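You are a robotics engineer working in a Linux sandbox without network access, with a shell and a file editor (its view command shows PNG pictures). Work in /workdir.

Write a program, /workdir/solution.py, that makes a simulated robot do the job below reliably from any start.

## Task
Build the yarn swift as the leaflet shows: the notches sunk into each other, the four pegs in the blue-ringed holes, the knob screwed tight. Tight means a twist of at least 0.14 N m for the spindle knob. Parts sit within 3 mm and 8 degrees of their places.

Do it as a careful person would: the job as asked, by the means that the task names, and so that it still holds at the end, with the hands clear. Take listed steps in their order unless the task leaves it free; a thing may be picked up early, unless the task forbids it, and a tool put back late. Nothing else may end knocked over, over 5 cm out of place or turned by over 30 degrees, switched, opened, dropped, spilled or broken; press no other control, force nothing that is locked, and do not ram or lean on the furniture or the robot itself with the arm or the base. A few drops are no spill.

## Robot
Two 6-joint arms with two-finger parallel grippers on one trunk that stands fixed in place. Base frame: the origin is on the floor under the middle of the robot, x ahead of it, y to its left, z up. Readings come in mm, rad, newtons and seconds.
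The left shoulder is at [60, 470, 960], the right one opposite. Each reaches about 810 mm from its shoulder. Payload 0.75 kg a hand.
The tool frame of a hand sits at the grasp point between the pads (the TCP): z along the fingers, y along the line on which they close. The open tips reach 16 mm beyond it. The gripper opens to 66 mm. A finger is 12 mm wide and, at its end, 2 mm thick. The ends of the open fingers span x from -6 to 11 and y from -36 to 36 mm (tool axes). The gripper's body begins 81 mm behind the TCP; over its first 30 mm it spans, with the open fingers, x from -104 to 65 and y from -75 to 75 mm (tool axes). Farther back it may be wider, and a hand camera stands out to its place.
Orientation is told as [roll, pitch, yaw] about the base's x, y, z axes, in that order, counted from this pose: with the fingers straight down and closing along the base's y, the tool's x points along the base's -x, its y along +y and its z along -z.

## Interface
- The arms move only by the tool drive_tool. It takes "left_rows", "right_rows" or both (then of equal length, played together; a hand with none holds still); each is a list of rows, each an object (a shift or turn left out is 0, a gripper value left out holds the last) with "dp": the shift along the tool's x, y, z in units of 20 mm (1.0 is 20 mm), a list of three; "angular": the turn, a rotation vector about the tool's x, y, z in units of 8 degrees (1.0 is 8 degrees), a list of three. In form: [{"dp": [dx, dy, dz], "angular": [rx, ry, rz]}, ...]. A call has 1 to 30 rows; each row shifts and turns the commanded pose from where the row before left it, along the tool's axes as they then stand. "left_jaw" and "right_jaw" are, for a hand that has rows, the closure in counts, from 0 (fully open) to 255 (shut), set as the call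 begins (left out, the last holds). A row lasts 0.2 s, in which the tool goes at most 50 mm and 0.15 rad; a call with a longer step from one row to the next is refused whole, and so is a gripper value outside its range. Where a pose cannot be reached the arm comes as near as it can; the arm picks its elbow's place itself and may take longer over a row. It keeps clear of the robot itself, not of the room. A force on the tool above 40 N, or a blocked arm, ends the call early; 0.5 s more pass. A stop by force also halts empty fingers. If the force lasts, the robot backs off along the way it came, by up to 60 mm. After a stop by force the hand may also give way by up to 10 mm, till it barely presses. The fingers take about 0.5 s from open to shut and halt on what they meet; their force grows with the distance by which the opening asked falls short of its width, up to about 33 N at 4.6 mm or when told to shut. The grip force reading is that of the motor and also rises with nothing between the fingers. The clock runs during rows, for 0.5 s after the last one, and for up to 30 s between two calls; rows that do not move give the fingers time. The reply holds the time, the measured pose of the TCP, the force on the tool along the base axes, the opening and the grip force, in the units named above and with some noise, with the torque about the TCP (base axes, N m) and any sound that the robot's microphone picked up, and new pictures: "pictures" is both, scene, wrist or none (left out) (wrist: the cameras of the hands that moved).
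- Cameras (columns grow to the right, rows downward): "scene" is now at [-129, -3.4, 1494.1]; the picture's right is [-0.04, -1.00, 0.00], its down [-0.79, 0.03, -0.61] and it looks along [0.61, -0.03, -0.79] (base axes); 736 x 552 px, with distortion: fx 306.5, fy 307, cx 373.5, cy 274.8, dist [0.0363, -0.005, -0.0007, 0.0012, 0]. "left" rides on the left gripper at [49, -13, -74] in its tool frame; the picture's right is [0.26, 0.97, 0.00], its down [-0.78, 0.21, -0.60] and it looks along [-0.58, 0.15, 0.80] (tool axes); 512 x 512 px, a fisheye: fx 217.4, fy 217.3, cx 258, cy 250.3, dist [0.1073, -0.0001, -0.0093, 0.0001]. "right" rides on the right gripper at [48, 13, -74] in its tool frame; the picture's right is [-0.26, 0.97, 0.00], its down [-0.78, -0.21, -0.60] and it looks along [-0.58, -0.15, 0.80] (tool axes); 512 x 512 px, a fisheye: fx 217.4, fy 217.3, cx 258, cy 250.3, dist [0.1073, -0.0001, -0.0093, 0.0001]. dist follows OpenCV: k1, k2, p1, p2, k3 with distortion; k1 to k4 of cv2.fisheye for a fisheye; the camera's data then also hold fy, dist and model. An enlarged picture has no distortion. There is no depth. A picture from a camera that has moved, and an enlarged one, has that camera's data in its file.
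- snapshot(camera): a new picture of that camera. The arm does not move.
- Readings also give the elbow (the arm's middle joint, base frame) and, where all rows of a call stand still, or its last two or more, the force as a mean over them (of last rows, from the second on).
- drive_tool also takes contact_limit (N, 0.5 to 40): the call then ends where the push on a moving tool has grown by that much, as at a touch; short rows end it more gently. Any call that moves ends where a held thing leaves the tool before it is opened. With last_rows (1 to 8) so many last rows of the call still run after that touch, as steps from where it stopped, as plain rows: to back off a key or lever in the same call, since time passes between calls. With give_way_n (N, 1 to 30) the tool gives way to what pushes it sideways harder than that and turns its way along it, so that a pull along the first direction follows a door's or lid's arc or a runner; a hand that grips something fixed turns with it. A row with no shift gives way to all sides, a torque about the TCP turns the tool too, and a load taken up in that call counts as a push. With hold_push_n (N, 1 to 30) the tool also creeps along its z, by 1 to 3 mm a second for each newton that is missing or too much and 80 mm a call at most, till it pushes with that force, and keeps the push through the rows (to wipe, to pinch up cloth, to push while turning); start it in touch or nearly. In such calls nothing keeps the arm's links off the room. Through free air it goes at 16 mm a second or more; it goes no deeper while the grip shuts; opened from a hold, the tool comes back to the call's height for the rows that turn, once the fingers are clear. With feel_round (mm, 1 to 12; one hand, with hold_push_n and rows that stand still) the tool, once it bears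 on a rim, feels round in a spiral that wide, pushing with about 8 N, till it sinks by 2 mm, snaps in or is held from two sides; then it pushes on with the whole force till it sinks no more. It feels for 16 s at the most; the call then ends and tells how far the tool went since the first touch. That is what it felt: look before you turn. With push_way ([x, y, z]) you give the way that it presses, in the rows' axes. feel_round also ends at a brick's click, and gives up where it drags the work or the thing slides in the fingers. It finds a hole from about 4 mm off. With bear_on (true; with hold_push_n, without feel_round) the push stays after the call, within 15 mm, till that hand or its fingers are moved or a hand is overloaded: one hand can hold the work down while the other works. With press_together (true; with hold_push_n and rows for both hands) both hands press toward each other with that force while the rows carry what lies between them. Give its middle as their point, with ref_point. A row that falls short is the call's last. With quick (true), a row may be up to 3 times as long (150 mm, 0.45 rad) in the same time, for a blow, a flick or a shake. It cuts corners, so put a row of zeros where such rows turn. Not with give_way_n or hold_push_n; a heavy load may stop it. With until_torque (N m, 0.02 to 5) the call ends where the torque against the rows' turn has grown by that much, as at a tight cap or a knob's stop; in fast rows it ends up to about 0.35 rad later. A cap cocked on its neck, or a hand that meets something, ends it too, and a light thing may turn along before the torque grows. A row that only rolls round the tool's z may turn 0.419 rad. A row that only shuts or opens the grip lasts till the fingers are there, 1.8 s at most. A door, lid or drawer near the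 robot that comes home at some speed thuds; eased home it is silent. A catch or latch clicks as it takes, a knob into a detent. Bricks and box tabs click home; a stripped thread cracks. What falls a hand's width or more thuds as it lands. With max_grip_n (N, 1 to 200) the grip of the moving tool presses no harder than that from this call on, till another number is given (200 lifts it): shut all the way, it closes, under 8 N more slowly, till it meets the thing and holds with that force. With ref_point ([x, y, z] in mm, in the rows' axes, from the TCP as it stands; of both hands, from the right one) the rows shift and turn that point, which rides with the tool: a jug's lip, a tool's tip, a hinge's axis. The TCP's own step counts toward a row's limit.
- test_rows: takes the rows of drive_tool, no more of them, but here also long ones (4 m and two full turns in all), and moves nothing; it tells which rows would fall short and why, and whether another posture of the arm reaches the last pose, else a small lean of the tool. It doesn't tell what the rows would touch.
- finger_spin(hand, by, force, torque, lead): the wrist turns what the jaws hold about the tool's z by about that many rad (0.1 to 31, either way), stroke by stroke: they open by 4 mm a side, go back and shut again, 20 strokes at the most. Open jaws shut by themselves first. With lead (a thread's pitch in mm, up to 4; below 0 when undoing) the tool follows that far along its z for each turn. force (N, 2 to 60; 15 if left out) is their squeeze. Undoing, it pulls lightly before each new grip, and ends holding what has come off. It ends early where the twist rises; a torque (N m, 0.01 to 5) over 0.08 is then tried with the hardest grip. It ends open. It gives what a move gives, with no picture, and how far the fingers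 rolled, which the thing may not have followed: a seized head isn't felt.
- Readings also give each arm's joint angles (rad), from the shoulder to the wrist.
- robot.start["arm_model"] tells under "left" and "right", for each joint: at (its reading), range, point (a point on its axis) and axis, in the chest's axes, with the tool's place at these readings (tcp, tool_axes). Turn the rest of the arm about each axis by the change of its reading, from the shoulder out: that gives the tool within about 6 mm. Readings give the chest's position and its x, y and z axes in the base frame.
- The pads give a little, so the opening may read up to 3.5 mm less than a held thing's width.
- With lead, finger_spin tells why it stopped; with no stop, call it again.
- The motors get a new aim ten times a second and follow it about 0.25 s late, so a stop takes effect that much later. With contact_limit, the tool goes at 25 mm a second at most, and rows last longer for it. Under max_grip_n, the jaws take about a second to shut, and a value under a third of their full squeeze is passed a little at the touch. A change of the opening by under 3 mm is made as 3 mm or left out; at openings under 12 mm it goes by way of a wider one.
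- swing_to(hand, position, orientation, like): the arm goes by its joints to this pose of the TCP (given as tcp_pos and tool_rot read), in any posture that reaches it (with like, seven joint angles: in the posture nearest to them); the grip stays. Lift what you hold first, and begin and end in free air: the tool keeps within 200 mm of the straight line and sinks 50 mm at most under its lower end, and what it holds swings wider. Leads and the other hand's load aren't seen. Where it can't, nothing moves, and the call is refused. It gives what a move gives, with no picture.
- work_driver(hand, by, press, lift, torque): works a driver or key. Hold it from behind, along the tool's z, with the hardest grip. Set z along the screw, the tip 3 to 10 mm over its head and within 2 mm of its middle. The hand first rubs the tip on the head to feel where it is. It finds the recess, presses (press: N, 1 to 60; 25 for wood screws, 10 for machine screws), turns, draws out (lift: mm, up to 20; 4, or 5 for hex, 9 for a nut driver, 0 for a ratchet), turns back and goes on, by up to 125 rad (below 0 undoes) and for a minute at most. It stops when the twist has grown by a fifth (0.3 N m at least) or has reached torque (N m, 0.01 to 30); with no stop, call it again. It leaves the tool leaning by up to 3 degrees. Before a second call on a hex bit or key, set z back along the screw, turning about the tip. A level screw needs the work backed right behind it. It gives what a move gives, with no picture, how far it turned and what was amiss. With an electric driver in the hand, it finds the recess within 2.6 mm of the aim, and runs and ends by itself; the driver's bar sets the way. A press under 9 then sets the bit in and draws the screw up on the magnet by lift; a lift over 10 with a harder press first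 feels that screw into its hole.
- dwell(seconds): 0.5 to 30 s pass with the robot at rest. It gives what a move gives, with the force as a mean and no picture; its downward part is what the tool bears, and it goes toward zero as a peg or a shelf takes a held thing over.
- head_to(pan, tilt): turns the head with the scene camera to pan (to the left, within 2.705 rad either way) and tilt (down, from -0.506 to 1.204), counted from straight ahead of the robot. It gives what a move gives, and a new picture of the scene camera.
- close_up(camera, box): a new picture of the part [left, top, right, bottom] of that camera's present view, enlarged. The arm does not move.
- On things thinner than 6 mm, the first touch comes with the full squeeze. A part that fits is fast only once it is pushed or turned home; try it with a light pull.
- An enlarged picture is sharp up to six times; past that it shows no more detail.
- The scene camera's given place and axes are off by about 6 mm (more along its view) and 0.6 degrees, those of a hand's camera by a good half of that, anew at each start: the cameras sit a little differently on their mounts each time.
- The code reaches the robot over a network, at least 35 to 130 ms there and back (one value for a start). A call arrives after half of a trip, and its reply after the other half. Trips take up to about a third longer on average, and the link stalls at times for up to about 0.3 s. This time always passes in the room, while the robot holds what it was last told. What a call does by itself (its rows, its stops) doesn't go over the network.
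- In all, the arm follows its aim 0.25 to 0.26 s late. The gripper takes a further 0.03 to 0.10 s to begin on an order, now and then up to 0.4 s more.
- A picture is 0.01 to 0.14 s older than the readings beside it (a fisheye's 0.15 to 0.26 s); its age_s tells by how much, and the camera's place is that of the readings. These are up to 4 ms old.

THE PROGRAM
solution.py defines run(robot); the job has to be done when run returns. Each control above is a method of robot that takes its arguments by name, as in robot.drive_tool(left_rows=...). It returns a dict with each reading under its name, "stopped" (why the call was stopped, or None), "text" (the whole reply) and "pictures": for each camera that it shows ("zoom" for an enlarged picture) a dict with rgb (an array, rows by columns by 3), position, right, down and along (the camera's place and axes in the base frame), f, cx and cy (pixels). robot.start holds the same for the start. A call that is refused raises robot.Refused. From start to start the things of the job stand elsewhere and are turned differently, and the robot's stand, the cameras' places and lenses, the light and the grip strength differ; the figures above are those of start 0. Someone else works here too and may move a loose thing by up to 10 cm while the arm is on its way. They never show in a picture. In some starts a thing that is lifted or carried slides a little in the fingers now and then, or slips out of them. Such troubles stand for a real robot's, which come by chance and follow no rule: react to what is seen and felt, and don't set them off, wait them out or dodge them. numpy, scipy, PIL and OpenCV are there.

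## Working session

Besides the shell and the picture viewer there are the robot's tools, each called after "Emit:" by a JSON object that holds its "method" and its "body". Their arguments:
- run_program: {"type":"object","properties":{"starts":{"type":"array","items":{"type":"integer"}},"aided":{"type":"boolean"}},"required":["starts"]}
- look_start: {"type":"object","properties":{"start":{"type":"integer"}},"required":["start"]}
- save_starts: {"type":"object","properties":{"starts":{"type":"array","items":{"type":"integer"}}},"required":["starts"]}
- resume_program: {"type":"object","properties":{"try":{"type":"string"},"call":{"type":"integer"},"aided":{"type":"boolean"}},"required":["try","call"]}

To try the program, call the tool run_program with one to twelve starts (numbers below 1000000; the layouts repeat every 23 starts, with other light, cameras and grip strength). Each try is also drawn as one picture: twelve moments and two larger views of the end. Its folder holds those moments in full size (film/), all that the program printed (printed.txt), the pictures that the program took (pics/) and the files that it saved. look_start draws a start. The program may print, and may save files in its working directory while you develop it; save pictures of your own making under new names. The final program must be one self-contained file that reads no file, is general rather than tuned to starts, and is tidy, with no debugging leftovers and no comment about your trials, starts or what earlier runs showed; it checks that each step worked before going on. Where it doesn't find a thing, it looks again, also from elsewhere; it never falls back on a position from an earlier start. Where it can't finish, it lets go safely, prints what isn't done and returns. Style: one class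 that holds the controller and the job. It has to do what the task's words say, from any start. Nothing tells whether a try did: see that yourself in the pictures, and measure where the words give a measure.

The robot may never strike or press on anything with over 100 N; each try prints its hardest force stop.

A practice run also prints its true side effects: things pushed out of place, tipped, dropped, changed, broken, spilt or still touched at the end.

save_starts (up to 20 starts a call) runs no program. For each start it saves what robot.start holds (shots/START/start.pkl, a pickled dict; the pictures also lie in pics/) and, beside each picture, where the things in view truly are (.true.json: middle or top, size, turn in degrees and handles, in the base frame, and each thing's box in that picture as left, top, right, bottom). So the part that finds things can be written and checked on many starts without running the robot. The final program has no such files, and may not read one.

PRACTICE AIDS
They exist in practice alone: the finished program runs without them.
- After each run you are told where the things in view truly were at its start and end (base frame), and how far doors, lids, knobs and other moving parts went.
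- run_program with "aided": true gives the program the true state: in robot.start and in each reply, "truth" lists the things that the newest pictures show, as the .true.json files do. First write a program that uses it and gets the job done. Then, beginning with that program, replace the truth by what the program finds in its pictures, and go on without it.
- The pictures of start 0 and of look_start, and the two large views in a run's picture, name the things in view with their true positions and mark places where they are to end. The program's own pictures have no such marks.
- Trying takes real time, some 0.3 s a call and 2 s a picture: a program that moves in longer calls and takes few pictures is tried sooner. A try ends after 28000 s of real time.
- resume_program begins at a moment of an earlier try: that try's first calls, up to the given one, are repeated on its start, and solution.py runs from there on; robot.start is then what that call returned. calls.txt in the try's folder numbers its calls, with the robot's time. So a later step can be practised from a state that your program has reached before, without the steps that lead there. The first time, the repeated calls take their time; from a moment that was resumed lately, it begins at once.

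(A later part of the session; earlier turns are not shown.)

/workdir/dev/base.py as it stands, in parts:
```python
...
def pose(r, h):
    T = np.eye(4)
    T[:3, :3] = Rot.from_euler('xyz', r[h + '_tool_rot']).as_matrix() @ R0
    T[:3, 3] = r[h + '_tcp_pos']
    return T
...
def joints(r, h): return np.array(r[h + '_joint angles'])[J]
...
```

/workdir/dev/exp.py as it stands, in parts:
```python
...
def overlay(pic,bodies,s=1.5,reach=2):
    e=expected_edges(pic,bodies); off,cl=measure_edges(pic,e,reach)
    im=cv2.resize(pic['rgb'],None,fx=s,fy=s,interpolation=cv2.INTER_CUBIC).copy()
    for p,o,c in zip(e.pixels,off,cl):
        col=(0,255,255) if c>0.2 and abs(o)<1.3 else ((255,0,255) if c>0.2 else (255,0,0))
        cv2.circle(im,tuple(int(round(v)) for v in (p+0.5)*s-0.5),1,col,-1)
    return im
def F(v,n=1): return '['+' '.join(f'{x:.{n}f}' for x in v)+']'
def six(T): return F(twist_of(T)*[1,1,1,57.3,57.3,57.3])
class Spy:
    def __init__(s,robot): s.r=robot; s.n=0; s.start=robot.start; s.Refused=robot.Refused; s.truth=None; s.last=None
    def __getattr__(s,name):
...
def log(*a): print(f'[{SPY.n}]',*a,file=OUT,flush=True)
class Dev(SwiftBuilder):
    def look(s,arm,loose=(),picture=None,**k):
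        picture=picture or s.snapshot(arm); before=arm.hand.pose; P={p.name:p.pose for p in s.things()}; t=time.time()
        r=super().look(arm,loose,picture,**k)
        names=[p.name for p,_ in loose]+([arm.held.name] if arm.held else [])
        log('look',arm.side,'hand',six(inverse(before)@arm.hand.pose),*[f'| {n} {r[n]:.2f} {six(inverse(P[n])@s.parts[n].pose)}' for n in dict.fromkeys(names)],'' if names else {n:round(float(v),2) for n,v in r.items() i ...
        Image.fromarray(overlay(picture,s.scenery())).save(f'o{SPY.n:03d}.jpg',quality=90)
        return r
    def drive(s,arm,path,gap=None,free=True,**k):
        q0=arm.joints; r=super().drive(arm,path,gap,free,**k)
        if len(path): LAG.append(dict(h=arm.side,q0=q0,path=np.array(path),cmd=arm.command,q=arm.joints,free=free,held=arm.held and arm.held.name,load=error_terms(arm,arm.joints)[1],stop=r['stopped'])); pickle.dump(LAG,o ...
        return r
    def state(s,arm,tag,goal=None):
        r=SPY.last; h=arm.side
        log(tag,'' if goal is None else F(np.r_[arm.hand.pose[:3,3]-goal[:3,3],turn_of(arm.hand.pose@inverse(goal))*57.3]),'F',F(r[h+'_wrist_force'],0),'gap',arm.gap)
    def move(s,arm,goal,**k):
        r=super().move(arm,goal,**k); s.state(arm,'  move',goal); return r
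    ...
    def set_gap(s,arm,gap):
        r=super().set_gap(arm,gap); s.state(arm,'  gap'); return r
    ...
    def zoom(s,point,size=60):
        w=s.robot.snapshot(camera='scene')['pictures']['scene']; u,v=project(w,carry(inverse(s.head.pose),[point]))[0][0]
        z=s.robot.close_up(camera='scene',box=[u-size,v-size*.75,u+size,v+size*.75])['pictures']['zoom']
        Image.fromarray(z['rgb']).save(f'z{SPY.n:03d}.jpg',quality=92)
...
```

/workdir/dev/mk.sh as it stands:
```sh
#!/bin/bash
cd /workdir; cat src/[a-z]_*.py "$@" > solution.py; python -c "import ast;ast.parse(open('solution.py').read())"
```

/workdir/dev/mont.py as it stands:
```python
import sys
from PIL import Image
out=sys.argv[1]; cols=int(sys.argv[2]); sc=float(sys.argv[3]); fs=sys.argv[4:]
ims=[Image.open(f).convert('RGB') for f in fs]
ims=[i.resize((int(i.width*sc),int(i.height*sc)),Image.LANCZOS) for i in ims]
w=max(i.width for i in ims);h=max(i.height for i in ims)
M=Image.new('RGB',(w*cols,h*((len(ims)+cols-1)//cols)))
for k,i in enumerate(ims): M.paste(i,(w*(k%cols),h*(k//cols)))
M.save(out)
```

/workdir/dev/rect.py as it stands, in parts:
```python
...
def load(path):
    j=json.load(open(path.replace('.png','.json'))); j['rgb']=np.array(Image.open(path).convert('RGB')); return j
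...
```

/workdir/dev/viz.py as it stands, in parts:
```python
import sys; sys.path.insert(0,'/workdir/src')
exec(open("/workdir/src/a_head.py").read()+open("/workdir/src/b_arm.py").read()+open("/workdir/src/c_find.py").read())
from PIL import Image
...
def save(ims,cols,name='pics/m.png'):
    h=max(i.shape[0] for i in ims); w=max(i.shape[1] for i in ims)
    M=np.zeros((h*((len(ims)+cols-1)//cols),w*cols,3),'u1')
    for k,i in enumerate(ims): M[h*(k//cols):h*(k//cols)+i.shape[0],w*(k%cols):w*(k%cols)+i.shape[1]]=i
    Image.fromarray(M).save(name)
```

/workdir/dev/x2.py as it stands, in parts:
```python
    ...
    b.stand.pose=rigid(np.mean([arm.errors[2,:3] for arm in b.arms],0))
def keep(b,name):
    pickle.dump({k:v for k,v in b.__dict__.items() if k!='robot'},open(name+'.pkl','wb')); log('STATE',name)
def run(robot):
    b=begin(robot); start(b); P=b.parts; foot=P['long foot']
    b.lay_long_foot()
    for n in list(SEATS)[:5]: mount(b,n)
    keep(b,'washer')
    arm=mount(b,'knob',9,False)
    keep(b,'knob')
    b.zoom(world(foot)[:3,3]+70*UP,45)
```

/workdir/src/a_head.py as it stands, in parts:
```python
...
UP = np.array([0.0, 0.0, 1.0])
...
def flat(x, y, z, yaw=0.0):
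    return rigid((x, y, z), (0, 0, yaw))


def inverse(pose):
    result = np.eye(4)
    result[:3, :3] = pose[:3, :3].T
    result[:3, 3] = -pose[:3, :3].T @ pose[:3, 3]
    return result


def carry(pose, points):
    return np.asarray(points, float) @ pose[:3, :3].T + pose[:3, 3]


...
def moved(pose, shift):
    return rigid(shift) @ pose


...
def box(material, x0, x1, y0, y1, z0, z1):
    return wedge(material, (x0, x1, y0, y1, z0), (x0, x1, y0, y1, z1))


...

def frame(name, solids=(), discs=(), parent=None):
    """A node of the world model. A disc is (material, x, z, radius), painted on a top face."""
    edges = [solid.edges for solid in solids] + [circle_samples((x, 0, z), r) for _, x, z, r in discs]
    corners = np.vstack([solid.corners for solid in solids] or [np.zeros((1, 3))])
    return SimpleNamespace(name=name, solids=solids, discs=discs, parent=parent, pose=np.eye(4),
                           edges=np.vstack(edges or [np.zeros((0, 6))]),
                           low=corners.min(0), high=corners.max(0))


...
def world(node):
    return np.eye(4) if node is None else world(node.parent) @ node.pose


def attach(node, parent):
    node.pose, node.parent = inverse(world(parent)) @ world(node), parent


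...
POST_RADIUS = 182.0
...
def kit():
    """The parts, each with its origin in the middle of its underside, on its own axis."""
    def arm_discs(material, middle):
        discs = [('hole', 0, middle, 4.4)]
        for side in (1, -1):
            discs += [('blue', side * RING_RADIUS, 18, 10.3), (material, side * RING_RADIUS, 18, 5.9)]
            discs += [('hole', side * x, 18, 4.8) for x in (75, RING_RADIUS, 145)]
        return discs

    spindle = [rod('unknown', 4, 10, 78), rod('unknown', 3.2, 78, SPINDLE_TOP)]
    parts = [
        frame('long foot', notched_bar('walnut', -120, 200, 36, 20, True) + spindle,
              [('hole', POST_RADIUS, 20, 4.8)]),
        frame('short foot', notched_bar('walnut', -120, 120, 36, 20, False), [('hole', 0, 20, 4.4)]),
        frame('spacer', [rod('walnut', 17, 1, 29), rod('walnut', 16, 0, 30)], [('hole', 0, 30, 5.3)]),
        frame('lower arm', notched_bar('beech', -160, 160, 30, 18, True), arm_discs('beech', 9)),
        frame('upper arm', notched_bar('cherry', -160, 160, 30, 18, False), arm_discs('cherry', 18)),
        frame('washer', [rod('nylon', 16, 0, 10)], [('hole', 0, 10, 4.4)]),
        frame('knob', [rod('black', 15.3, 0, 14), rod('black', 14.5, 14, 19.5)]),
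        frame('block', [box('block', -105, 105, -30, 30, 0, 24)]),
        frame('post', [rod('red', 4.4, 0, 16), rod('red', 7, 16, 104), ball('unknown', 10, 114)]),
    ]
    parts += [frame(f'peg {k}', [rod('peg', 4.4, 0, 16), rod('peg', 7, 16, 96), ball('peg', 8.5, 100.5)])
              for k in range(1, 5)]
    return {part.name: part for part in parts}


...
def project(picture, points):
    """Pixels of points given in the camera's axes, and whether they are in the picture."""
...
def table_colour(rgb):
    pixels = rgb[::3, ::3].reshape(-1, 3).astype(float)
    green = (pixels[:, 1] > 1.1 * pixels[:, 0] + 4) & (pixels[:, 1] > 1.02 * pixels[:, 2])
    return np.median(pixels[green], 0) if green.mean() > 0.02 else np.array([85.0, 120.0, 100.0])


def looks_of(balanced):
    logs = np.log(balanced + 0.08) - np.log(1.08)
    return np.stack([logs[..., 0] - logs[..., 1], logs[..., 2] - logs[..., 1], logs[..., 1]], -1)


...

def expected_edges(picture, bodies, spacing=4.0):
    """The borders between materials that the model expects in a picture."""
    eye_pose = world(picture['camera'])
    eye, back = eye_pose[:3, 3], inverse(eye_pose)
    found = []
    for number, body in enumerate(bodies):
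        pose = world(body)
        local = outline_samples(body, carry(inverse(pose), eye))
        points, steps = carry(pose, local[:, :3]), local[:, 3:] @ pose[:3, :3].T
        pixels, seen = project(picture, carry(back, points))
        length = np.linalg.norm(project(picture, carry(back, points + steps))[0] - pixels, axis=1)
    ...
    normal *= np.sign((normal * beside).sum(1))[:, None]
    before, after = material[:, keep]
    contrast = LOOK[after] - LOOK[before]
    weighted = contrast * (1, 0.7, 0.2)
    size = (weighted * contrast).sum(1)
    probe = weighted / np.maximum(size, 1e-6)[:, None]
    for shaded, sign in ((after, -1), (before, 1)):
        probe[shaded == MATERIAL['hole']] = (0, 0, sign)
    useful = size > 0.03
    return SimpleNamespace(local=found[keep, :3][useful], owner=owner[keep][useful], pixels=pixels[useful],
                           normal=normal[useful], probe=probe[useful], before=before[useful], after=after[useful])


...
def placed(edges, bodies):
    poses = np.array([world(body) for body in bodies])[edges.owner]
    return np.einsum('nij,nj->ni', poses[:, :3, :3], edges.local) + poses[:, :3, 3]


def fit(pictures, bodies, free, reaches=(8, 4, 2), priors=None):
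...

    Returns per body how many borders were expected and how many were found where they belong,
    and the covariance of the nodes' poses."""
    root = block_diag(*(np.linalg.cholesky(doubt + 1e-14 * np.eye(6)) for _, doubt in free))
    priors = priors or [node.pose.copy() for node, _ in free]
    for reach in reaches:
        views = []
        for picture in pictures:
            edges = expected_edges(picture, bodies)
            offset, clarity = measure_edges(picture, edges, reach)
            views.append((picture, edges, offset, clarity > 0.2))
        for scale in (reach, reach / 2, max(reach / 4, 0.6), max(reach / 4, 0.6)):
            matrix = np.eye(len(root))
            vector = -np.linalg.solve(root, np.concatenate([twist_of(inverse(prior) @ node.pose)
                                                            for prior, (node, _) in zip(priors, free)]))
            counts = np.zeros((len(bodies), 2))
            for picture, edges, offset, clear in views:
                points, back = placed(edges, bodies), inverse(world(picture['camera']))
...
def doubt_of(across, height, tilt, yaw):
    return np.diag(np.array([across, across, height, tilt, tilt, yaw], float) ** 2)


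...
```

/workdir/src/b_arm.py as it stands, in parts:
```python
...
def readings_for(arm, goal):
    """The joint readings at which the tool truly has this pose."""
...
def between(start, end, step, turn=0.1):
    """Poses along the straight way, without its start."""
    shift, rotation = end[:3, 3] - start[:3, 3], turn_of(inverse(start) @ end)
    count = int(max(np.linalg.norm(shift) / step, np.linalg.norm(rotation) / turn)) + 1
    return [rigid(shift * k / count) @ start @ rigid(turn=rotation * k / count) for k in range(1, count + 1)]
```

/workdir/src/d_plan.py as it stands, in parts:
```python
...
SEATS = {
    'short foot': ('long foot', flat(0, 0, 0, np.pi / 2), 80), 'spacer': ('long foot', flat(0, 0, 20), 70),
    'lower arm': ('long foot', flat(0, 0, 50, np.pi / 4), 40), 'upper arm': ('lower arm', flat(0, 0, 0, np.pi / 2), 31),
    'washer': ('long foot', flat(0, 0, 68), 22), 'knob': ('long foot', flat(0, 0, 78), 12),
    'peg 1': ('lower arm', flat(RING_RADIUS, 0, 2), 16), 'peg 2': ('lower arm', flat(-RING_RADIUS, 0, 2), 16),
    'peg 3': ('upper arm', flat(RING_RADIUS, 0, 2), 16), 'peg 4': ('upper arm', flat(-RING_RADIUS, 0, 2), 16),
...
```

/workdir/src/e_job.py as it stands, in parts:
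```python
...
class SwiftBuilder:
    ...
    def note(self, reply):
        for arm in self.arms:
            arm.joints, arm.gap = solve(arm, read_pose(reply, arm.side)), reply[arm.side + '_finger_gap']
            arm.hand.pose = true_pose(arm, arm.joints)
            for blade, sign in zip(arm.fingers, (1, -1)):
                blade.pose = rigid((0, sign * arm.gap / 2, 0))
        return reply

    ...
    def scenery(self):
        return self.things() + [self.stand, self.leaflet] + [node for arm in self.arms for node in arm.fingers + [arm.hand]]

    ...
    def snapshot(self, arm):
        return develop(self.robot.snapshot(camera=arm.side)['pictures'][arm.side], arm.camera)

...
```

```bash
cd /workdir; rm -f pics/m.png; ls runs/015_start25 | head -80 | tr '\n' ' '; python dev/mont.py pics/m.png 2 0.85 runs/015_start25/o087.jpg runs/015_start25/o096.jpg runs/015_start25/o105.jpg runs/015_start25/o116.jpg; tail -22 runs/015_start25/out.txt | cut -c1-170
```

```text
calls.txt film film.png lag.pkl o013.jpg o015.jpg o017.jpg o019.jpg o023.jpg o025.jpg o027.jpg o029.jpg o033.jpg o036.jpg o043.jpg o045.jpg o050.jpg o052.jpg o055.jpg o059.jpg o062.jpg o067.jpg o072.jpg o075.jpg o082.jpg o085.jpg o087.jpg o096.jpg o098.jpg o105.jpg o107.jpg o114.jpg o116.jpg o121.jpg o123.jpg o130.jpg o132.jpg o136.jpg o138.jpg o143.jpg o145.jpg o150.jpg o152.jpg o156.jpg o158.jpg out.txt pics printed.txt solution.py [143] look left hand [0.1 -0.0 0.0 -0.0 0.0 0.0] | long foot 0.76 [-0.4 -3.1 -0.0 -0.0 0.0 1.1] | short foot 0.92 [-0.1 0.0 -0.0 0.1 0.1 0.0] 
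[144]   move [-1.6 -0.2 1.3 0.3 0.1 -0.0] F [0 1 -2] gap 35.6
[145] look left hand [0.3 0.1 0.0 0.0 0.0 0.0] | short foot 0.96 [-0.2 -0.1 0.1 -0.1 -0.1 -0.0] 
[146]   move [0.0 -0.2 -0.8 0.1 -0.0 -0.0] F [3 -6 -2] gap 35.6
[147]   move [-0.1 -1.2 3.6 -0.1 -0.1 -0.1] F [-3 6 7] gap 35.6
[148]   move [-0.1 -1.2 3.5 -0.1 0.0 -0.1] F [-2 4 6] gap 35.6
[149]   move [-0.5 -1.0 0.5 -0.3 0.1 0.1] F [3 -4 -3] gap 35.6
[150] look left hand [0.1 -0.0 0.1 -0.0 -0.0 0.0] | long foot 0.76 [0.6 -4.4 0.0 -0.0 -0.0 1.4] | short foot 0.94 [0.2 -0.1 0.0 -0.4 0.1 -0.0] 
[151]   move [-0.6 0.6 0.8 0.1 -0.1 -0.1] F [2 -0 -3] gap 35.6
[152] look left hand [0.2 0.2 -0.0 -0.0 -0.0 -0.0] | short foot 0.95 [0.1 0.0 -0.0 0.1 -0.0 0.0] 
[153]   move [1.0 -1.1 3.3 -0.0 -0.0 -0.1] F [-2 4 7] gap 35.6
[154]   move [1.2 -1.3 3.3 -0.1 -0.1 -0.1] F [-1 2 6] gap 35.6
[155]   move [0.4 -2.4 1.4 -0.5 0.0 0.0] F [3 -6 -3] gap 35.6
[156] look left hand [-0.1 -0.1 0.1 0.0 0.0 0.0] | long foot 0.83 [2.5 -0.3 0.0 -0.0 -0.0 0.6] | short foot 0.97 [-0.2 -0.1 0.1 -0.4 -0.0 -0.0] 
[157]   move [0.7 -0.3 -0.6 -0.2 -0.0 -0.0] F [2 -5 -1] gap 35.6
[158] look left hand [0.1 -0.0 0.0 -0.0 -0.0 -0.0] | short foot 0.96 [0.1 0.2 -0.1 0.5 0.0 0.0] 
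[159]   move [0.1 0.1 -3.0 -0.0 0.0 -0.0] F [-1 4 0] gap 35.6
[160]   move [0.9 -0.6 0.3 0.1 0.1 0.2] F [0 -1 -4] gap 35.6
[161]   move [0.3 -1.3 1.3 0.0 -0.0 0.3] F [3 -6 -3] gap 35.6
[162]   move [0.2 -2.0 3.4 -0.4 -0.3 -0.3] F [-2 2 4] gap 35.6
[163]   move [0.2 -2.0 3.4 -0.4 -0.3 -0.3] F [-1 3 5] gap 35.6
[164]   move [0.7 -1.5 2.1 -0.6 -0.2 -0.1] F [2 -6 -3] gap 35.6
```

View /workdir/pics/m.png

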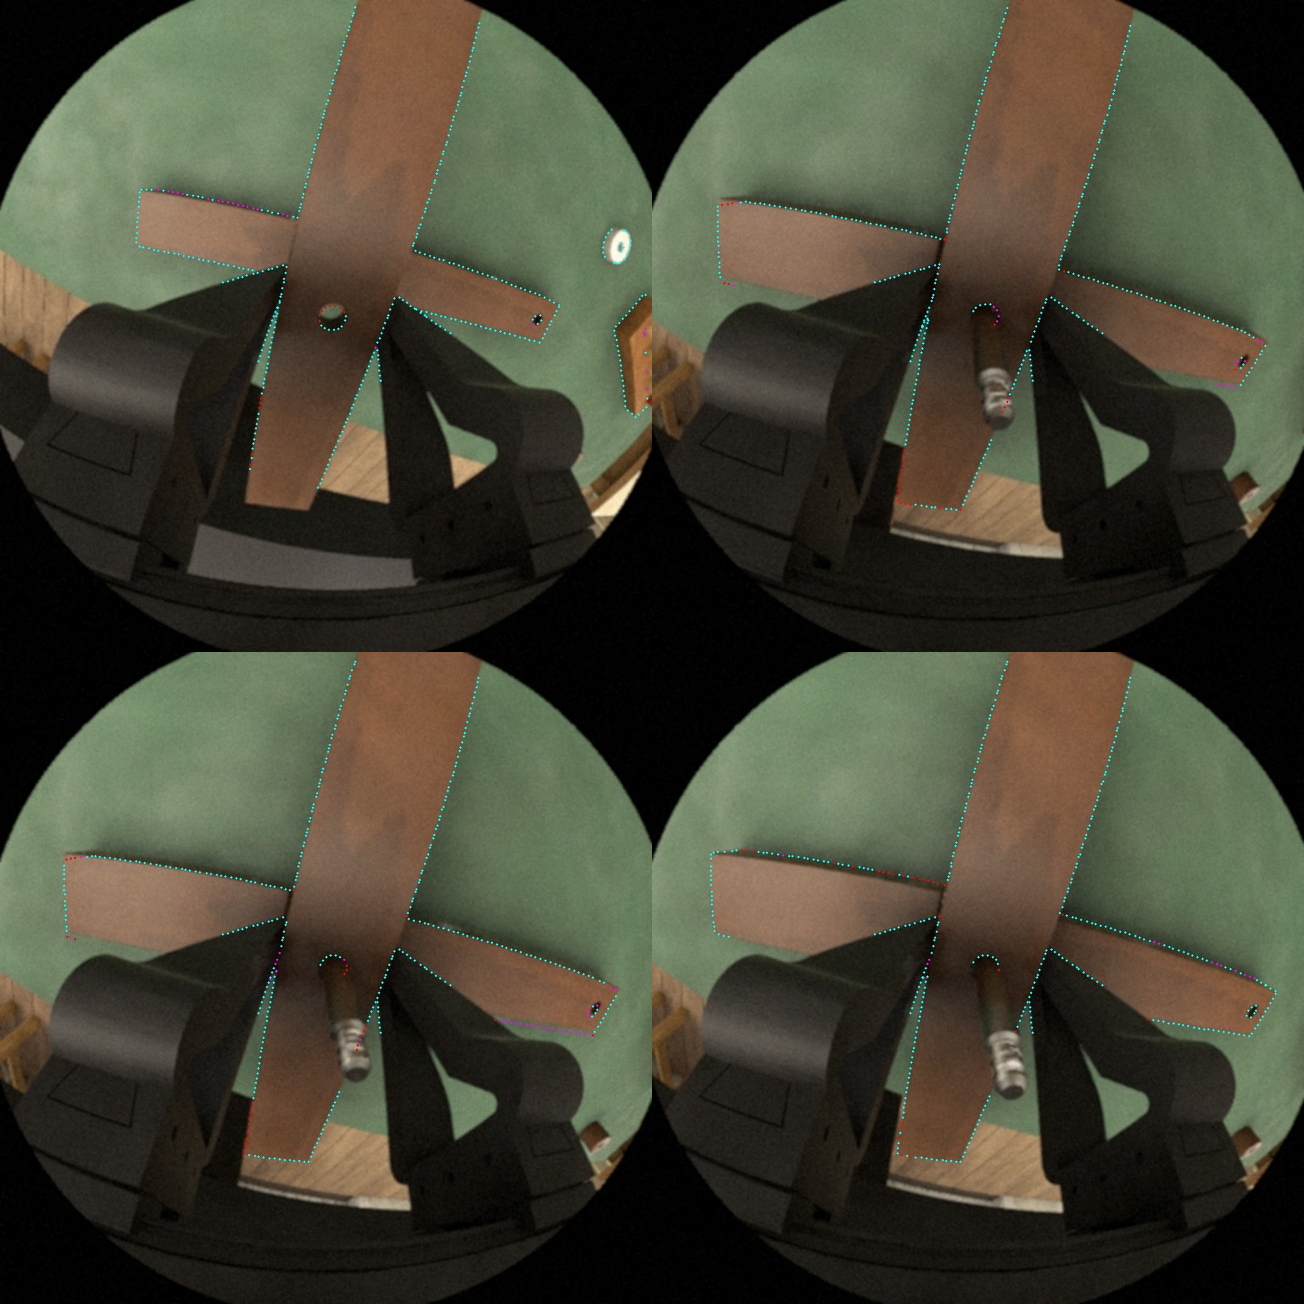

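```bash
cd /workdir; ls runs/015_start25/pics | sed -n '20,32p' | tr '\n' ' '; cd dev; cat > t14.py <<'EOF'
from viz import *
import glob
fs=sorted(glob.glob('../runs/015_start25/pics/*left*.png')); print([f[-14:] for f in fs])
EOF
python t14.py
```

```text
021_left.png 024_left.json 024_left.png 030_right.json 030_right.png 033_right.json 033_right.png 035_right.json 035_right.png 038_right.json 038_right.png 044_right.json 044_right.png ['s/000_left.png', 's/016_left.png', 's/019_left.png', 's/021_left.png', 's/024_left.png', 's/093_left.png', 's/096_left.png', 's/104_left.png', 's/108_left.png', 's/110_left.png', 's/120_left.png', 's/122_left.png', 's/130_left.png', 's/132_left.png', 's/140_left.png', 's/142_left.png', 's/148_left.png', 's/150_left.png', 's/157_left.png', 's/159_left.png', 's/164_left.png', 's/166_left.png', 's/171_left.png', 's/173_left.png', 's/179_left.png', 's/181_left.png', 's/185_left.png', 's/187_left.png']
```

```bash
cd /workdir/dev; cat > t14.py <<'EOF'
from viz import *
ims=[]
np.set_printoptions(precision=2,linewidth=200)
for n in ('120','130'):
    im=np.array(Image.open(f'../runs/015_start25/pics/{n}_left.png').convert('RGB'))
    ims.append(cv2.resize(im[140:260,40:250],None,fx=5,fy=5,interpolation=cv2.INTER_CUBIC))
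    b=im/table_colour(im)
    col=b[160:185,148:153].mean(1)
    print(n); print((col*100).astype(int).T); print(looks_of(col).T[0])
save(ims,1,'../pics/m.png')
EOF
rm -f ../pics/m.png; python t14.py
```

```text
120
[[ 75  72  69  64  63  60  54  50  54  55  67  91 118 135 142 144 139 139 140 139 139 142 142 140 136]
 [ 70  67  64  61  58  54  47  43  44  42  46  60  77  87  93  95  92  91  92  91  91  93  93  92  90]
 [ 72  70  68  63  59  54  44  38  40  38  41  57  80  92  99 102  97  97  98  98  96  99 100  98  95]]
[0.06 0.07 0.07 0.04 0.06 0.09 0.11 0.14 0.18 0.23 0.32 0.37 0.4  0.41 0.39 0.39 0.39 0.39 0.39 0.39 0.39 0.39 0.39 0.39 0.38]
130
[[ 71  71  67  62  62  59  56  54  54  53  59  75 107 130 137 138 135 135 137 135 133 136 136 136 134]
 [ 68  68  64  60  60  56  50  46  44  42  41  48  69  85  92  91  91  91  93  90  88  90  90  90  89]
 [ 71  71  68  64  62  57  50  45  41  36  36  44  72  91  98 100  98  98 101  97  95  96  96  96  97]]
[0.04 0.05 0.04 0.02 0.03 0.05 0.1  0.14 0.17 0.2  0.3  0.38 0.4  0.39 0.38 0.38 0.37 0.37 0.36 0.37 0.38 0.39 0.38 0.38 0.38]
```

View /workdir/pics/m.png

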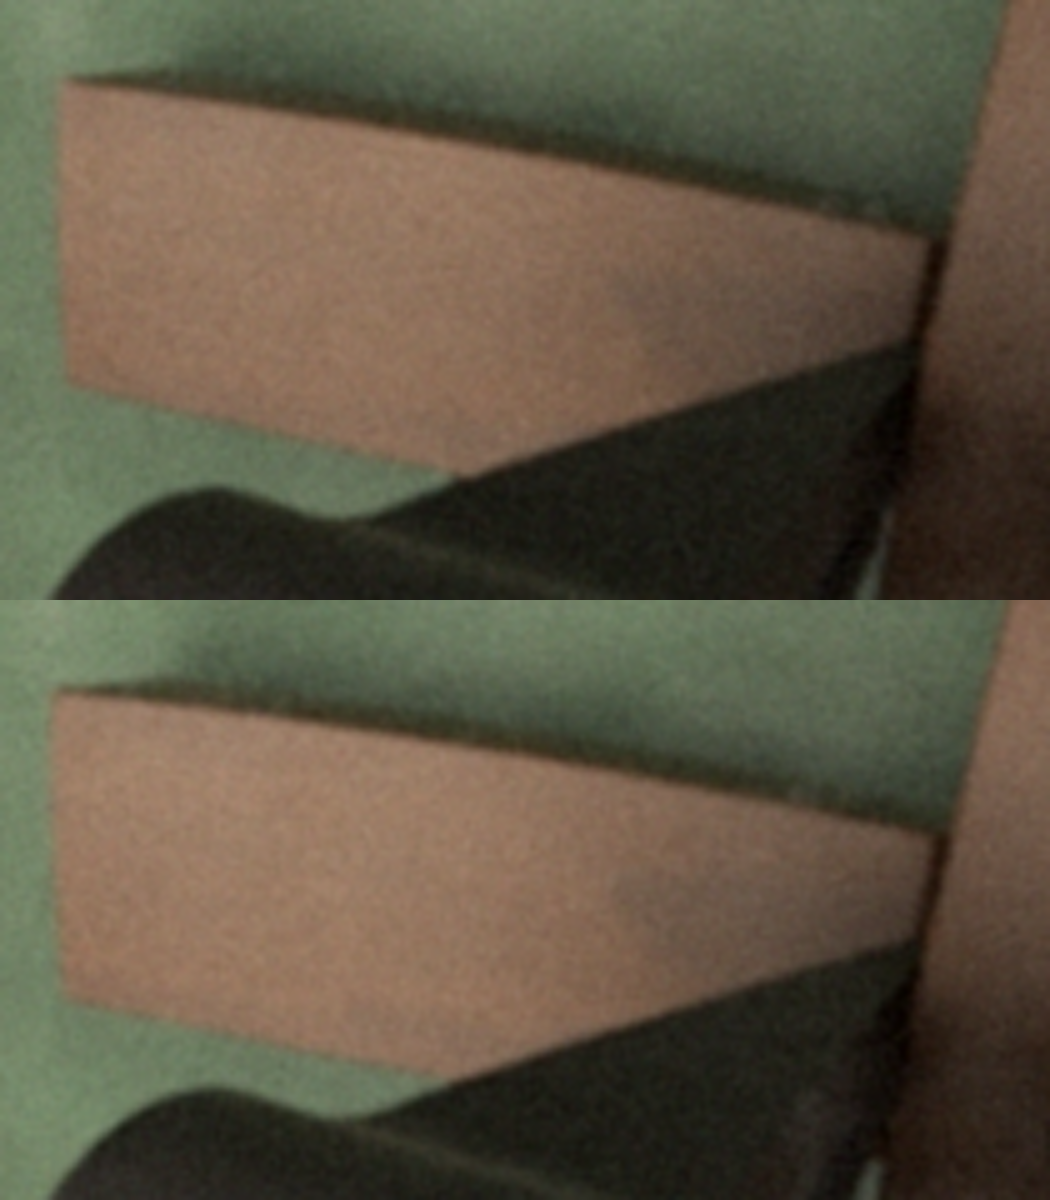

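```bash
cd /workdir; python - <<'EOF'
p='src/a_head.py'; s=open(p).read()
s=s.replace('''def frame(name, solids=(), discs=(), parent=None):
    """A node of the world model. A disc is (material, x, z, radius), painted on a top face."""
''','''def frame(name, solids=(), discs=(), top=-np.inf, parent=None):
    """A node of the world model. A disc is (material, x, z, radius), painted on a top face."""
''')
s=s.replace('''discs=discs, parent=parent, pose=np.eye(4),''','''discs=discs, top=top, parent=parent, pose=np.eye(4),''')
s=s.replace('''[('hole', POST_RADIUS, 20, 4.8)]),''','''[('hole', POST_RADIUS, 20, 4.8)], 20),''')
s=s.replace('''[('hole', 0, 20, 4.4)]),''','''[('hole', 0, 20, 4.4)], 20),''')
s=s.replace('''[('hole', 0, 30, 5.3)]),''','''[('hole', 0, 30, 5.3)], 29),''')
s=s.replace('''arm_discs('beech', 9)),''','''arm_discs('beech', 9), 18),''')
s=s.replace('''arm_discs('cherry', 18)),''','''arm_discs('cherry', 18), 18),''')
s=s.replace('''[box('block', -105, 105, -30, 30, 0, 24)]),''','''[box('block', -105, 105, -30, 30, 0, 24)], top=24),''')
s=s.replace('''def expected_edges(picture, bodies, spacing=4.0):
    """The borders between materials that the model expects in a picture."""
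''','''def expected_edges(picture, bodies, spacing=4.0, narrow=0.0):
    """The borders between materials that the model expects in a picture.

    Left out are the lower borders of side faces under narrow pixels wide: their upper borders outshine them."""
''')
s=s.replace('''    useful = size > 0.03
''','''    above = found[keep, :3]
    above[:, 2] = np.maximum(above[:, 2], np.array([body.top for body in bodies])[owner[keep]])
    above = placed(SimpleNamespace(local=above, owner=owner[keep]), bodies)
    side = np.abs(((project(picture, carry(back, above))[0] - pixels) * normal).sum(1))
    useful = (size > 0.03) & ((side < 0.7) | (side > narrow))
''')
s=s.replace('''            edges = expected_edges(picture, bodies)
''','''            edges = expected_edges(picture, bodies, narrow=reach + 6)
''')
open(p,'w').write(s)
p='dev/exp.py'; s=open(p).read()
s=s.replace("e=expected_edges(pic,bodies); off","e=expected_edges(pic,bodies,narrow=8); off")
s+='''def keep(b,name):
    pickle.dump({k:v for k,v in b.__dict__.items() if k!='robot'},open(name+'.pkl','wb')); log('STATE',name)
def resume(robot,path,n=0):
    global OUT,SPY
    OUT=open('out.txt','w'); SPY=Spy(robot); SPY.n=n; b=Dev.__new__(Dev); b.__dict__.update(pickle.load(open('/workdir/runs/'+path,'rb'))); b.robot=SPY
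    for name,new in kit().items():
        old=b.parts[name]; old.__dict__.update({k:v for k,v in new.__dict__.items() if k not in('pose','parent')})
    for node in b.scenery():
        if not hasattr(node,'top'): node.top=-np.inf
    return b
def brief(r): return [l for l in r['text'].split('\\n') if not l.startswith(('left_','right_','chest','head'))]
'''
open(p,'w').write(s)
open('dev/x3.py','w').write('''def run(robot):
    b=resume(robot,'015_start24/knob.pkl',192); P=b.parts; foot=P['long foot']; knob=P['knob']; arm=b.arms[1]
    rel=lambda t:log('REL',t,six(inverse(world(foot)@SEATS['knob'][1])@world(knob)),'hand',six(inverse(world(foot))@arm.hand.pose),'q6',round(arm.joints[5],2))
    rel('start')
    b.move(arm,moved(arm.hand.pose,-3*UP),free=False); rel('pressed')
    for k in range(3):
        r=b.note(b.robot.finger_spin(hand='right',by=20,force=15,torque=0.22,lead=1.0)); log(brief(r)); b.state(arm,'spin'); rel('spun')
        attach(knob,foot); arm.held=None
        b.look(arm,[(foot,doubt_of(2,.05,.001,.1)),(knob,doubt_of(.3,5,.01,0))]); rel('seen')
        b.zoom(world(foot)[:3,3]+70*UP,25)
''')
EOF
dev/mk.sh dev/exp.py dev/x3.py; sed -n '188,196p' runs/015_start24/calls.txt
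```

```text
188 361.1 s snapshot
189 363.1 s drive_tool
190 363.2 s snapshot
191 365.0 s drive_tool
192 365.1 s snapshot
193 365.4 s snapshot
194 365.5 s close_up
```

Emit:
{"method": "resume_program", "body": {"try": "015_start24", "call": 192}}

```text
start 24: the program ran to its end; ended at 576 s after 13 calls; force stops 0; side effects: none; picture: runs/016_start24/film.png
truly, at the start (base frame, mm): long swift foot middle [437.0, -93.0, 785.0], turned -14.0 degrees; short swift foot middle [452.0, 125.0, 750.0], turned -19.0 degrees; tall spacer middle [605.0, -222.0, 755.0], turned -146.0 degrees; lower swift arm middle [490.0, 446.0, 749.0], turned 125.0 degrees; upper swift arm middle [506.0, 270.0, 749.0], turned 1.0 degrees; nylon washer middle [367.0, -406.0, 745.0], turned 141.0 degrees; skein peg middle [601.0, -315.0, 802.0], turned -96.0 degrees; skein peg middle [597.0, -358.0, 802.0], turned -96.0 degrees; skein peg middle [593.0, -401.0, 802.0], turned -96.0 degrees; skein peg middle [588.0, -444.0, 802.0], turned -96.0 degrees; yarn guide post middle [584.0, -486.0, 810.0], turned -96.0 degrees; spindle knob middle [451.0, -378.0, 751.0], turned 118.0 degrees; peg block middle [593.0, -401.0, 752.0], turned -96.0 degrees
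truly, at the end (base frame, mm): long swift foot middle [335.0, 0.0, 785.0], turned -165.0 degrees; short swift foot middle [374.0, 11.0, 750.0], turned 105.0 degrees; tall spacer middle [373.0, 11.0, 775.0], turned 147.0 degrees; lower swift arm middle [373.0, 10.0, 799.0], turned -112.0 degrees; upper swift arm middle [373.0, 10.0, 799.0], turned -23.0 degrees; nylon washer middle [373.0, 11.0, 813.0], turned -166.0 degrees; skein peg middle [601.0, -315.0, 802.0], turned -96.0 degrees; skein peg middle [597.0, -358.0, 802.0], turned -96.0 degrees; skein peg middle [593.0, -401.0, 802.0], turned -96.0 degrees; skein peg middle [588.0, -444.0, 802.0], turned -96.0 degrees; yarn guide post middle [584.0, -486.0, 810.0], turned -96.0 degrees; spindle knob middle [374.0, 10.0, 835.0], turned -136.0 degrees; swift leaflet middle [783.0, -170.0, 873.0], turned -101.0 degrees
```

```bash
cd /workdir; cat runs/016_start24/out.txt | cut -c1-700; ls runs/016_start24; rm -f pics/m.png; python dev/mont.py pics/m.png 3 0.6 runs/016_start24/o*.jpg runs/016_start24/z*.jpg
```

```text
[192] REL start [0.3 0.6 8.5 0.1 -0.3 -0.0] hand [-1.6 0.8 109.6 -0.4 -179.0 1.0] q6 2.32
[193]   move [-0.0 0.1 2.9 0.1 -0.1 0.0] F [-0 -1 4] gap 30.4
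[193] REL pressed [0.2 0.6 8.5 0.2 -0.2 0.0] hand [-1.7 0.8 109.6 -0.4 -179.0 0.8] q6 2.32
[194] ['t: 436.7', 'fingers rolled: 3.526', 'strokes: 4']
[194] spin  F [-0 -0 1] gap 66.1
[194] REL spun [-2.5 -6.7 -1.8 -1.5 -1.8 -42.1] hand [-4.2 -4.5 99.2 65.0 167.5 -2.6] q6 3.06
[195] look right hand [0.0 0.0 0.0 0.0 0.0 0.0] | long foot 0.14 [0.0 0.0 0.0 0.0 0.0 0.0] | knob 0.71 [0.0 0.0 0.0 0.0 0.0 0.0] 
[195] REL seen [-2.5 -6.7 -1.8 -1.5 -1.8 -42.1] hand [-4.2 -4.5 99.2 65.0 167.5 -2.6] q6 3.06
[198] ['t: 503.8', 'fingers rolled: 5.952', 'strokes: 4']
[198] spin  F [1 4 5] gap 65.5
[198] REL spun [-2.5 -6.7 -1.8 -1.5 -1.8 -42.1] hand [-7.9 -8.8 86.3 65.0 167.6 -4.3] q6 3.06
[199] look right hand [0.6 1.1 0.5 -0.2 0.1 0.0] | long foot 1.00 [-1.4 -4.2 0.0 -0.0 0.0 2.0] | knob 0.03 [0.0 0.0 0.0 0.0 0.0 0.0] 
[199] REL seen [-2.5 -6.7 -1.8 -1.5 -1.8 -42.1] hand [-6.3 -3.1 85.7 67.9 166.5 -4.0] q6 3.06
[202] ['t: 575.5', 'fingers rolled: 2.583', 'strokes: 4']
[202] spin  F [0 -0 1] gap 66.1
[202] REL spun [-2.5 -6.7 -1.8 -1.5 -1.8 -42.1] hand [-6.4 6.1 90.0 -37.5 -176.0 3.5] q6 2.7
[203] look right hand [-0.6 -0.5 0.2 0.1 -0.1 -0.0] | long foot 0.71 [-1.6 2.9 0.0 0.0 0.0 -0.1] | knob 0.11 [0.0 0.0 0.0 0.0 0.0 0.0] 
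[203] REL seen [-2.5 -6.7 -1.8 -1.5 -1.8 -42.1] hand [-4.5 2.5 89.9 37.4 176.0 -3.7] q6 2.7
calls.txt
film
film.png
lag.pkl
o195.jpg
o199.jpg
o203.jpg
out.txt
pics
printed.txt
solution.py
z197.jpg
z201.jpg
z205.jpg
```

View /workdir/pics/m.png

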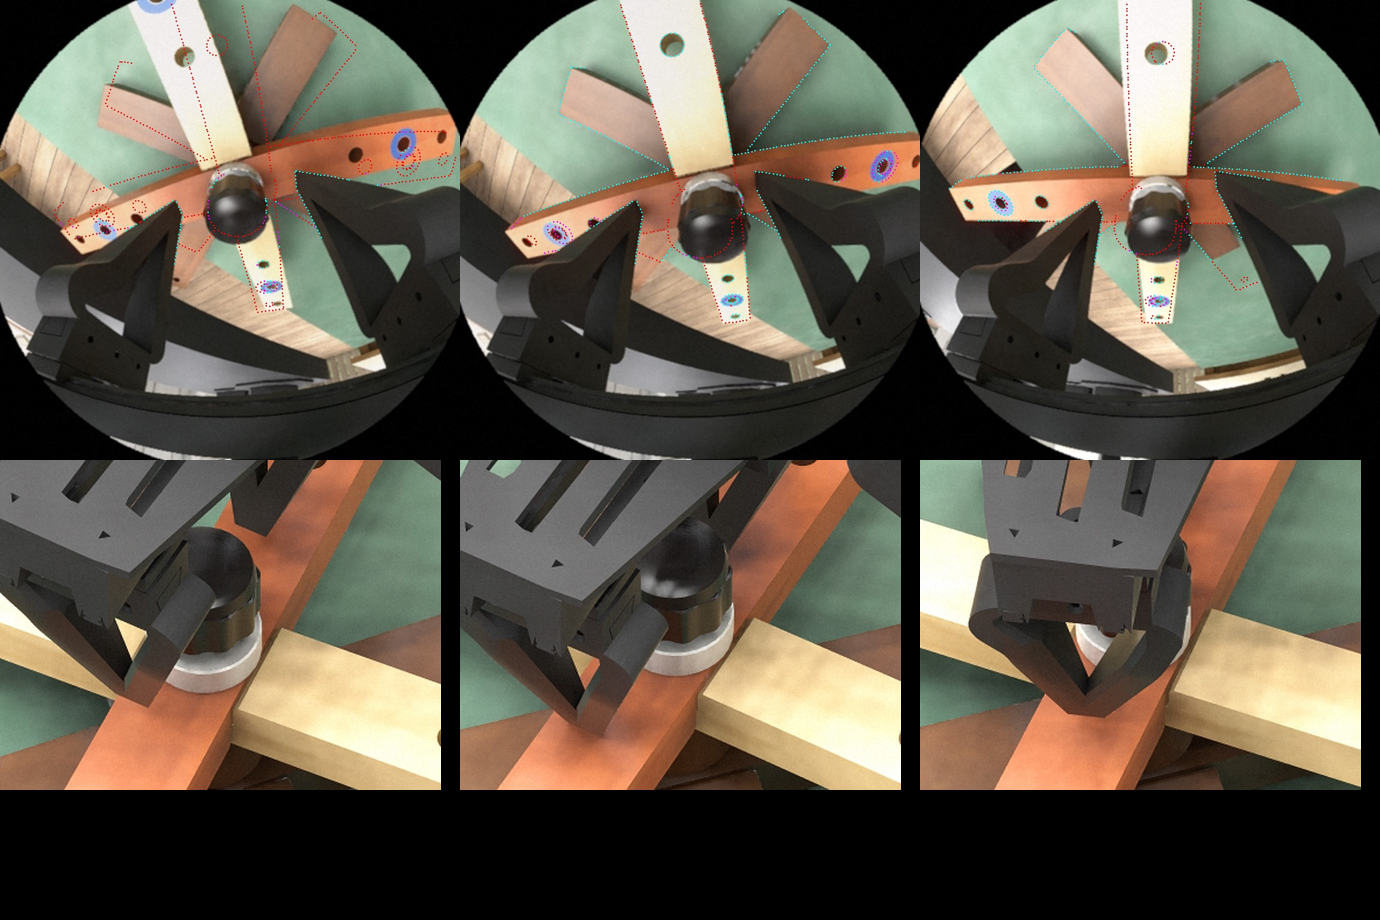

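```bash
cd /workdir; cat shots/24/pics/*scene.true.json | python -c "
import json,sys
for t in json.load(sys.stdin):
    if 'knob' in t['name'] or 'post' in t['name'] or 'washer' in t['name']: print(t)"
cat > dev/x3.py <<'EOF'
def truth(b,tag,arm):
    b.robot.snapshot(camera=arm.side); T={t['name']:t for t in SPY.truth}; k=T.get('spindle knob'); f=T.get('short swift foot') or T.get('long swift foot'); a=T.get('upper swift arm')
    foot=b.parts['long foot']; r=SPY.last
    log(tag,'knob',k and (k['centre'],k['yaw']),'foot',f and (f['centre'][:2],f['yaw']),'arm',a and a['yaw'],'tcp',F((inverse(world(foot))@arm.hand.pose)[:3,3]),'q6',round(arm.joints[5],2),'lag6',round((arm.command-arm.joints)[5],3),'M',r[arm.side+'_moment'][2],'F',F(r[arm.side+'_wrist_force'],0),arm.gap)
def run(robot):
    b=resume(robot,'015_start24/knob.pkl',192); P=b.parts; foot=P['long foot']; knob=P['knob']; arm=b.arms[1]
    truth(b,'start',arm); axis=world(foot)
    def roll(a,dz=0,**k):
        g=axis@flat(0,0,dz,-a)@inverse(axis)@b.aim; 
        r=b.drive(arm,[readings_for(arm,p) for p in between(b.aim,g,5)],free=False,**k); b.aim=g; return r
    b.aim=moved(arm.hand.pose,-3*UP)
    for k in range(4): roll(-1.2); truth(b,'back',arm)
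    for s in range(2):
        for k in range(8):
            r=roll(0.6,-0.15); truth(b,'fwd',arm)
        b.set_gap(arm,44); arm.held=None; truth(b,'open',arm)
        if s==0:
            b.aim=moved(b.aim,(arm.hand.pose[2,3]-b.aim[2,3])*UP)
            roll(-2.4);roll(-2.4); b.set_gap(arm,0); truth(b,'shut',arm)
EOF
dev/mk.sh dev/exp.py dev/x3.py
```

```text
Traceback (most recent call last):
  File "<string>", line 4, in <module>
    if 'knob' in t['name'] or 'post' in t['name'] or 'washer' in t['name']: print(t)
                 ~^^^^^^^^
TypeError: string indices must be integers, not 'str'
```

Emit:
{"method": "resume_program", "body": {"try": "015_start24", "call": 192, "aided": true}}

```text
start 24: the program crashed; ended at 365 s after 1 calls; force stops 0; side effects: sw knob is still touched; picture: runs/017_start24/film.png
truly, at the start (base frame, mm): long swift foot middle [437.0, -93.0, 785.0], turned -14.0 degrees; short swift foot middle [452.0, 125.0, 750.0], turned -19.0 degrees; tall spacer middle [605.0, -222.0, 755.0], turned -146.0 degrees; lower swift arm middle [490.0, 446.0, 749.0], turned 125.0 degrees; upper swift arm middle [506.0, 270.0, 749.0], turned 1.0 degrees; nylon washer middle [367.0, -406.0, 745.0], turned 141.0 degrees; skein peg middle [601.0, -315.0, 802.0], turned -96.0 degrees; skein peg middle [597.0, -358.0, 802.0], turned -96.0 degrees; skein peg middle [593.0, -401.0, 802.0], turned -96.0 degrees; skein peg middle [588.0, -444.0, 802.0], turned -96.0 degrees; yarn guide post middle [584.0, -486.0, 810.0], turned -96.0 degrees; spindle knob middle [451.0, -378.0, 751.0], turned 118.0 degrees; peg block middle [593.0, -401.0, 752.0], turned -96.0 degrees
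truly, at the end (base frame, mm): long swift foot middle [385.0, -31.0, 785.0], turned -76.0 degrees; short swift foot middle [375.0, 8.0, 750.0], turned -166.0 degrees; tall spacer middle [375.0, 8.0, 775.0], turned -131.0 degrees; lower swift arm middle [376.0, 7.0, 799.0], turned -31.0 degrees; upper swift arm middle [376.0, 7.0, 799.0], turned 59.0 degrees; nylon washer middle [376.0, 7.0, 813.0], turned 66.0 degrees; skein peg middle [601.0, -315.0, 802.0], turned -96.0 degrees; skein peg middle [597.0, -358.0, 802.0], turned -96.0 degrees; skein peg middle [593.0, -401.0, 802.0], turned -96.0 degrees; skein peg middle [588.0, -444.0, 802.0], turned -96.0 degrees; yarn guide post middle [584.0, -486.0, 810.0], turned -96.0 degrees; spindle knob middle [376.0, 9.0, 840.0], turned 42.0 degrees; swift leaflet middle [783.0, -170.0, 873.0], turned -101.0 degrees
Traceback (most recent call last):
  File "solution.py", line 1395, in run
    truth(b,'start',arm); axis=world(foot)
    ~~~~~^^^^^^^^^^^^^^^
  File "solution.py", line 1392, in truth
    log(tag,'knob',k and (k['centre'],k['yaw']),'foot',f and (f['centre'][:2],f['yaw']),'arm',a and a['yaw'],'tcp',F((inverse(world(foot))@arm.hand.pose)[:3,3]),'q6',round(arm.joints[5],2),'lag6',round((arm.command-arm.joints)[5],3),'M',r[arm.side+'_moment'][2],'F',F(r[arm.side+'_wrist_force'],0),arm.gap)
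                                                                                                                                                                                                                                             ~^^^^^^^^^^^^^^^^^^^^
TypeError: 'NoneType' object is not subscriptable
```

```bash
cd /workdir; cat runs/017_start24/out.txt | cut -c1-260
```

```text
(no output)
```

```bash
cd /workdir; python - <<'EOF'
import json,glob
d=json.load(open(glob.glob('shots/24/pics/*scene.true.json')[0])); print(d.keys())
for v in d.values():
    if isinstance(v,list):
        for t in v:
            if 'knob' in t['name'] or 'post' in t['name']: print(t)
EOF
sed -i 's/s.truth=None; s.last=None/s.truth=None; s.last=robot.start/' dev/exp.py; dev/mk.sh dev/exp.py dev/x3.py
```

```text
dict_keys(['time_s', 'things'])
{'name': 'yarn guide post', 'centre': [584.0, -486.0, 810.0], 'size': [19.0, 14.0, 124.0], 'yaw': -96.0, 'tilt': 0, 'foot_top_z': [748.0, 872.0], 'box': [588, 238, 614, 269]}
{'name': 'spindle knob', 'centre': [451.0, -378.0, 751.0], 'size': [32.0, 32.0, 22.0], 'yaw': 118.0, 'tilt': 0, 'foot_top_z': [740.0, 762.0], 'box': [548, 299, 564, 313]}
```

Emit:
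{"method": "resume_program", "body": {"try": "015_start24", "call": 192, "aided": true}}

```text
start 24: the program ran to its end; ended at 435 s after 49 calls; force stops 0; side effects: none; picture: runs/018_start24/film.png
truly, at the start (base frame, mm): long swift foot middle [437.0, -93.0, 785.0], turned -14.0 degrees; short swift foot middle [452.0, 125.0, 750.0], turned -19.0 degrees; tall spacer middle [605.0, -222.0, 755.0], turned -146.0 degrees; lower swift arm middle [490.0, 446.0, 749.0], turned 125.0 degrees; upper swift arm middle [506.0, 270.0, 749.0], turned 1.0 degrees; nylon washer middle [367.0, -406.0, 745.0], turned 141.0 degrees; skein peg middle [601.0, -315.0, 802.0], turned -96.0 degrees; skein peg middle [597.0, -358.0, 802.0], turned -96.0 degrees; skein peg middle [593.0, -401.0, 802.0], turned -96.0 degrees; skein peg middle [588.0, -444.0, 802.0], turned -96.0 degrees; yarn guide post middle [584.0, -486.0, 810.0], turned -96.0 degrees; spindle knob middle [451.0, -378.0, 751.0], turned 118.0 degrees; peg block middle [593.0, -401.0, 752.0], turned -96.0 degrees
truly, at the end (base frame, mm): long swift foot middle [415.0, -1.0, 785.0], turned -12.0 degrees; short swift foot middle [376.0, 7.0, 750.0], turned -101.0 degrees; tall spacer middle [376.0, 7.0, 775.0], turned -66.0 degrees; lower swift arm middle [377.0, 8.0, 799.0], turned 33.0 degrees; upper swift arm middle [376.0, 7.0, 799.0], turned 124.0 degrees; nylon washer middle [376.0, 8.0, 813.0], turned 131.0 degrees; skein peg middle [601.0, -315.0, 802.0], turned -96.0 degrees; skein peg middle [597.0, -358.0, 802.0], turned -96.0 degrees; skein peg middle [593.0, -401.0, 802.0], turned -96.0 degrees; skein peg middle [588.0, -444.0, 802.0], turned -96.0 degrees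; yarn guide post middle [584.0, -486.0, 810.0], turned -96.0 degrees; spindle knob middle [376.0, 7.0, 835.0], turned 129.0 degrees; swift leaflet middle [783.0, -170.0, 873.0], turned -101.0 degrees
```

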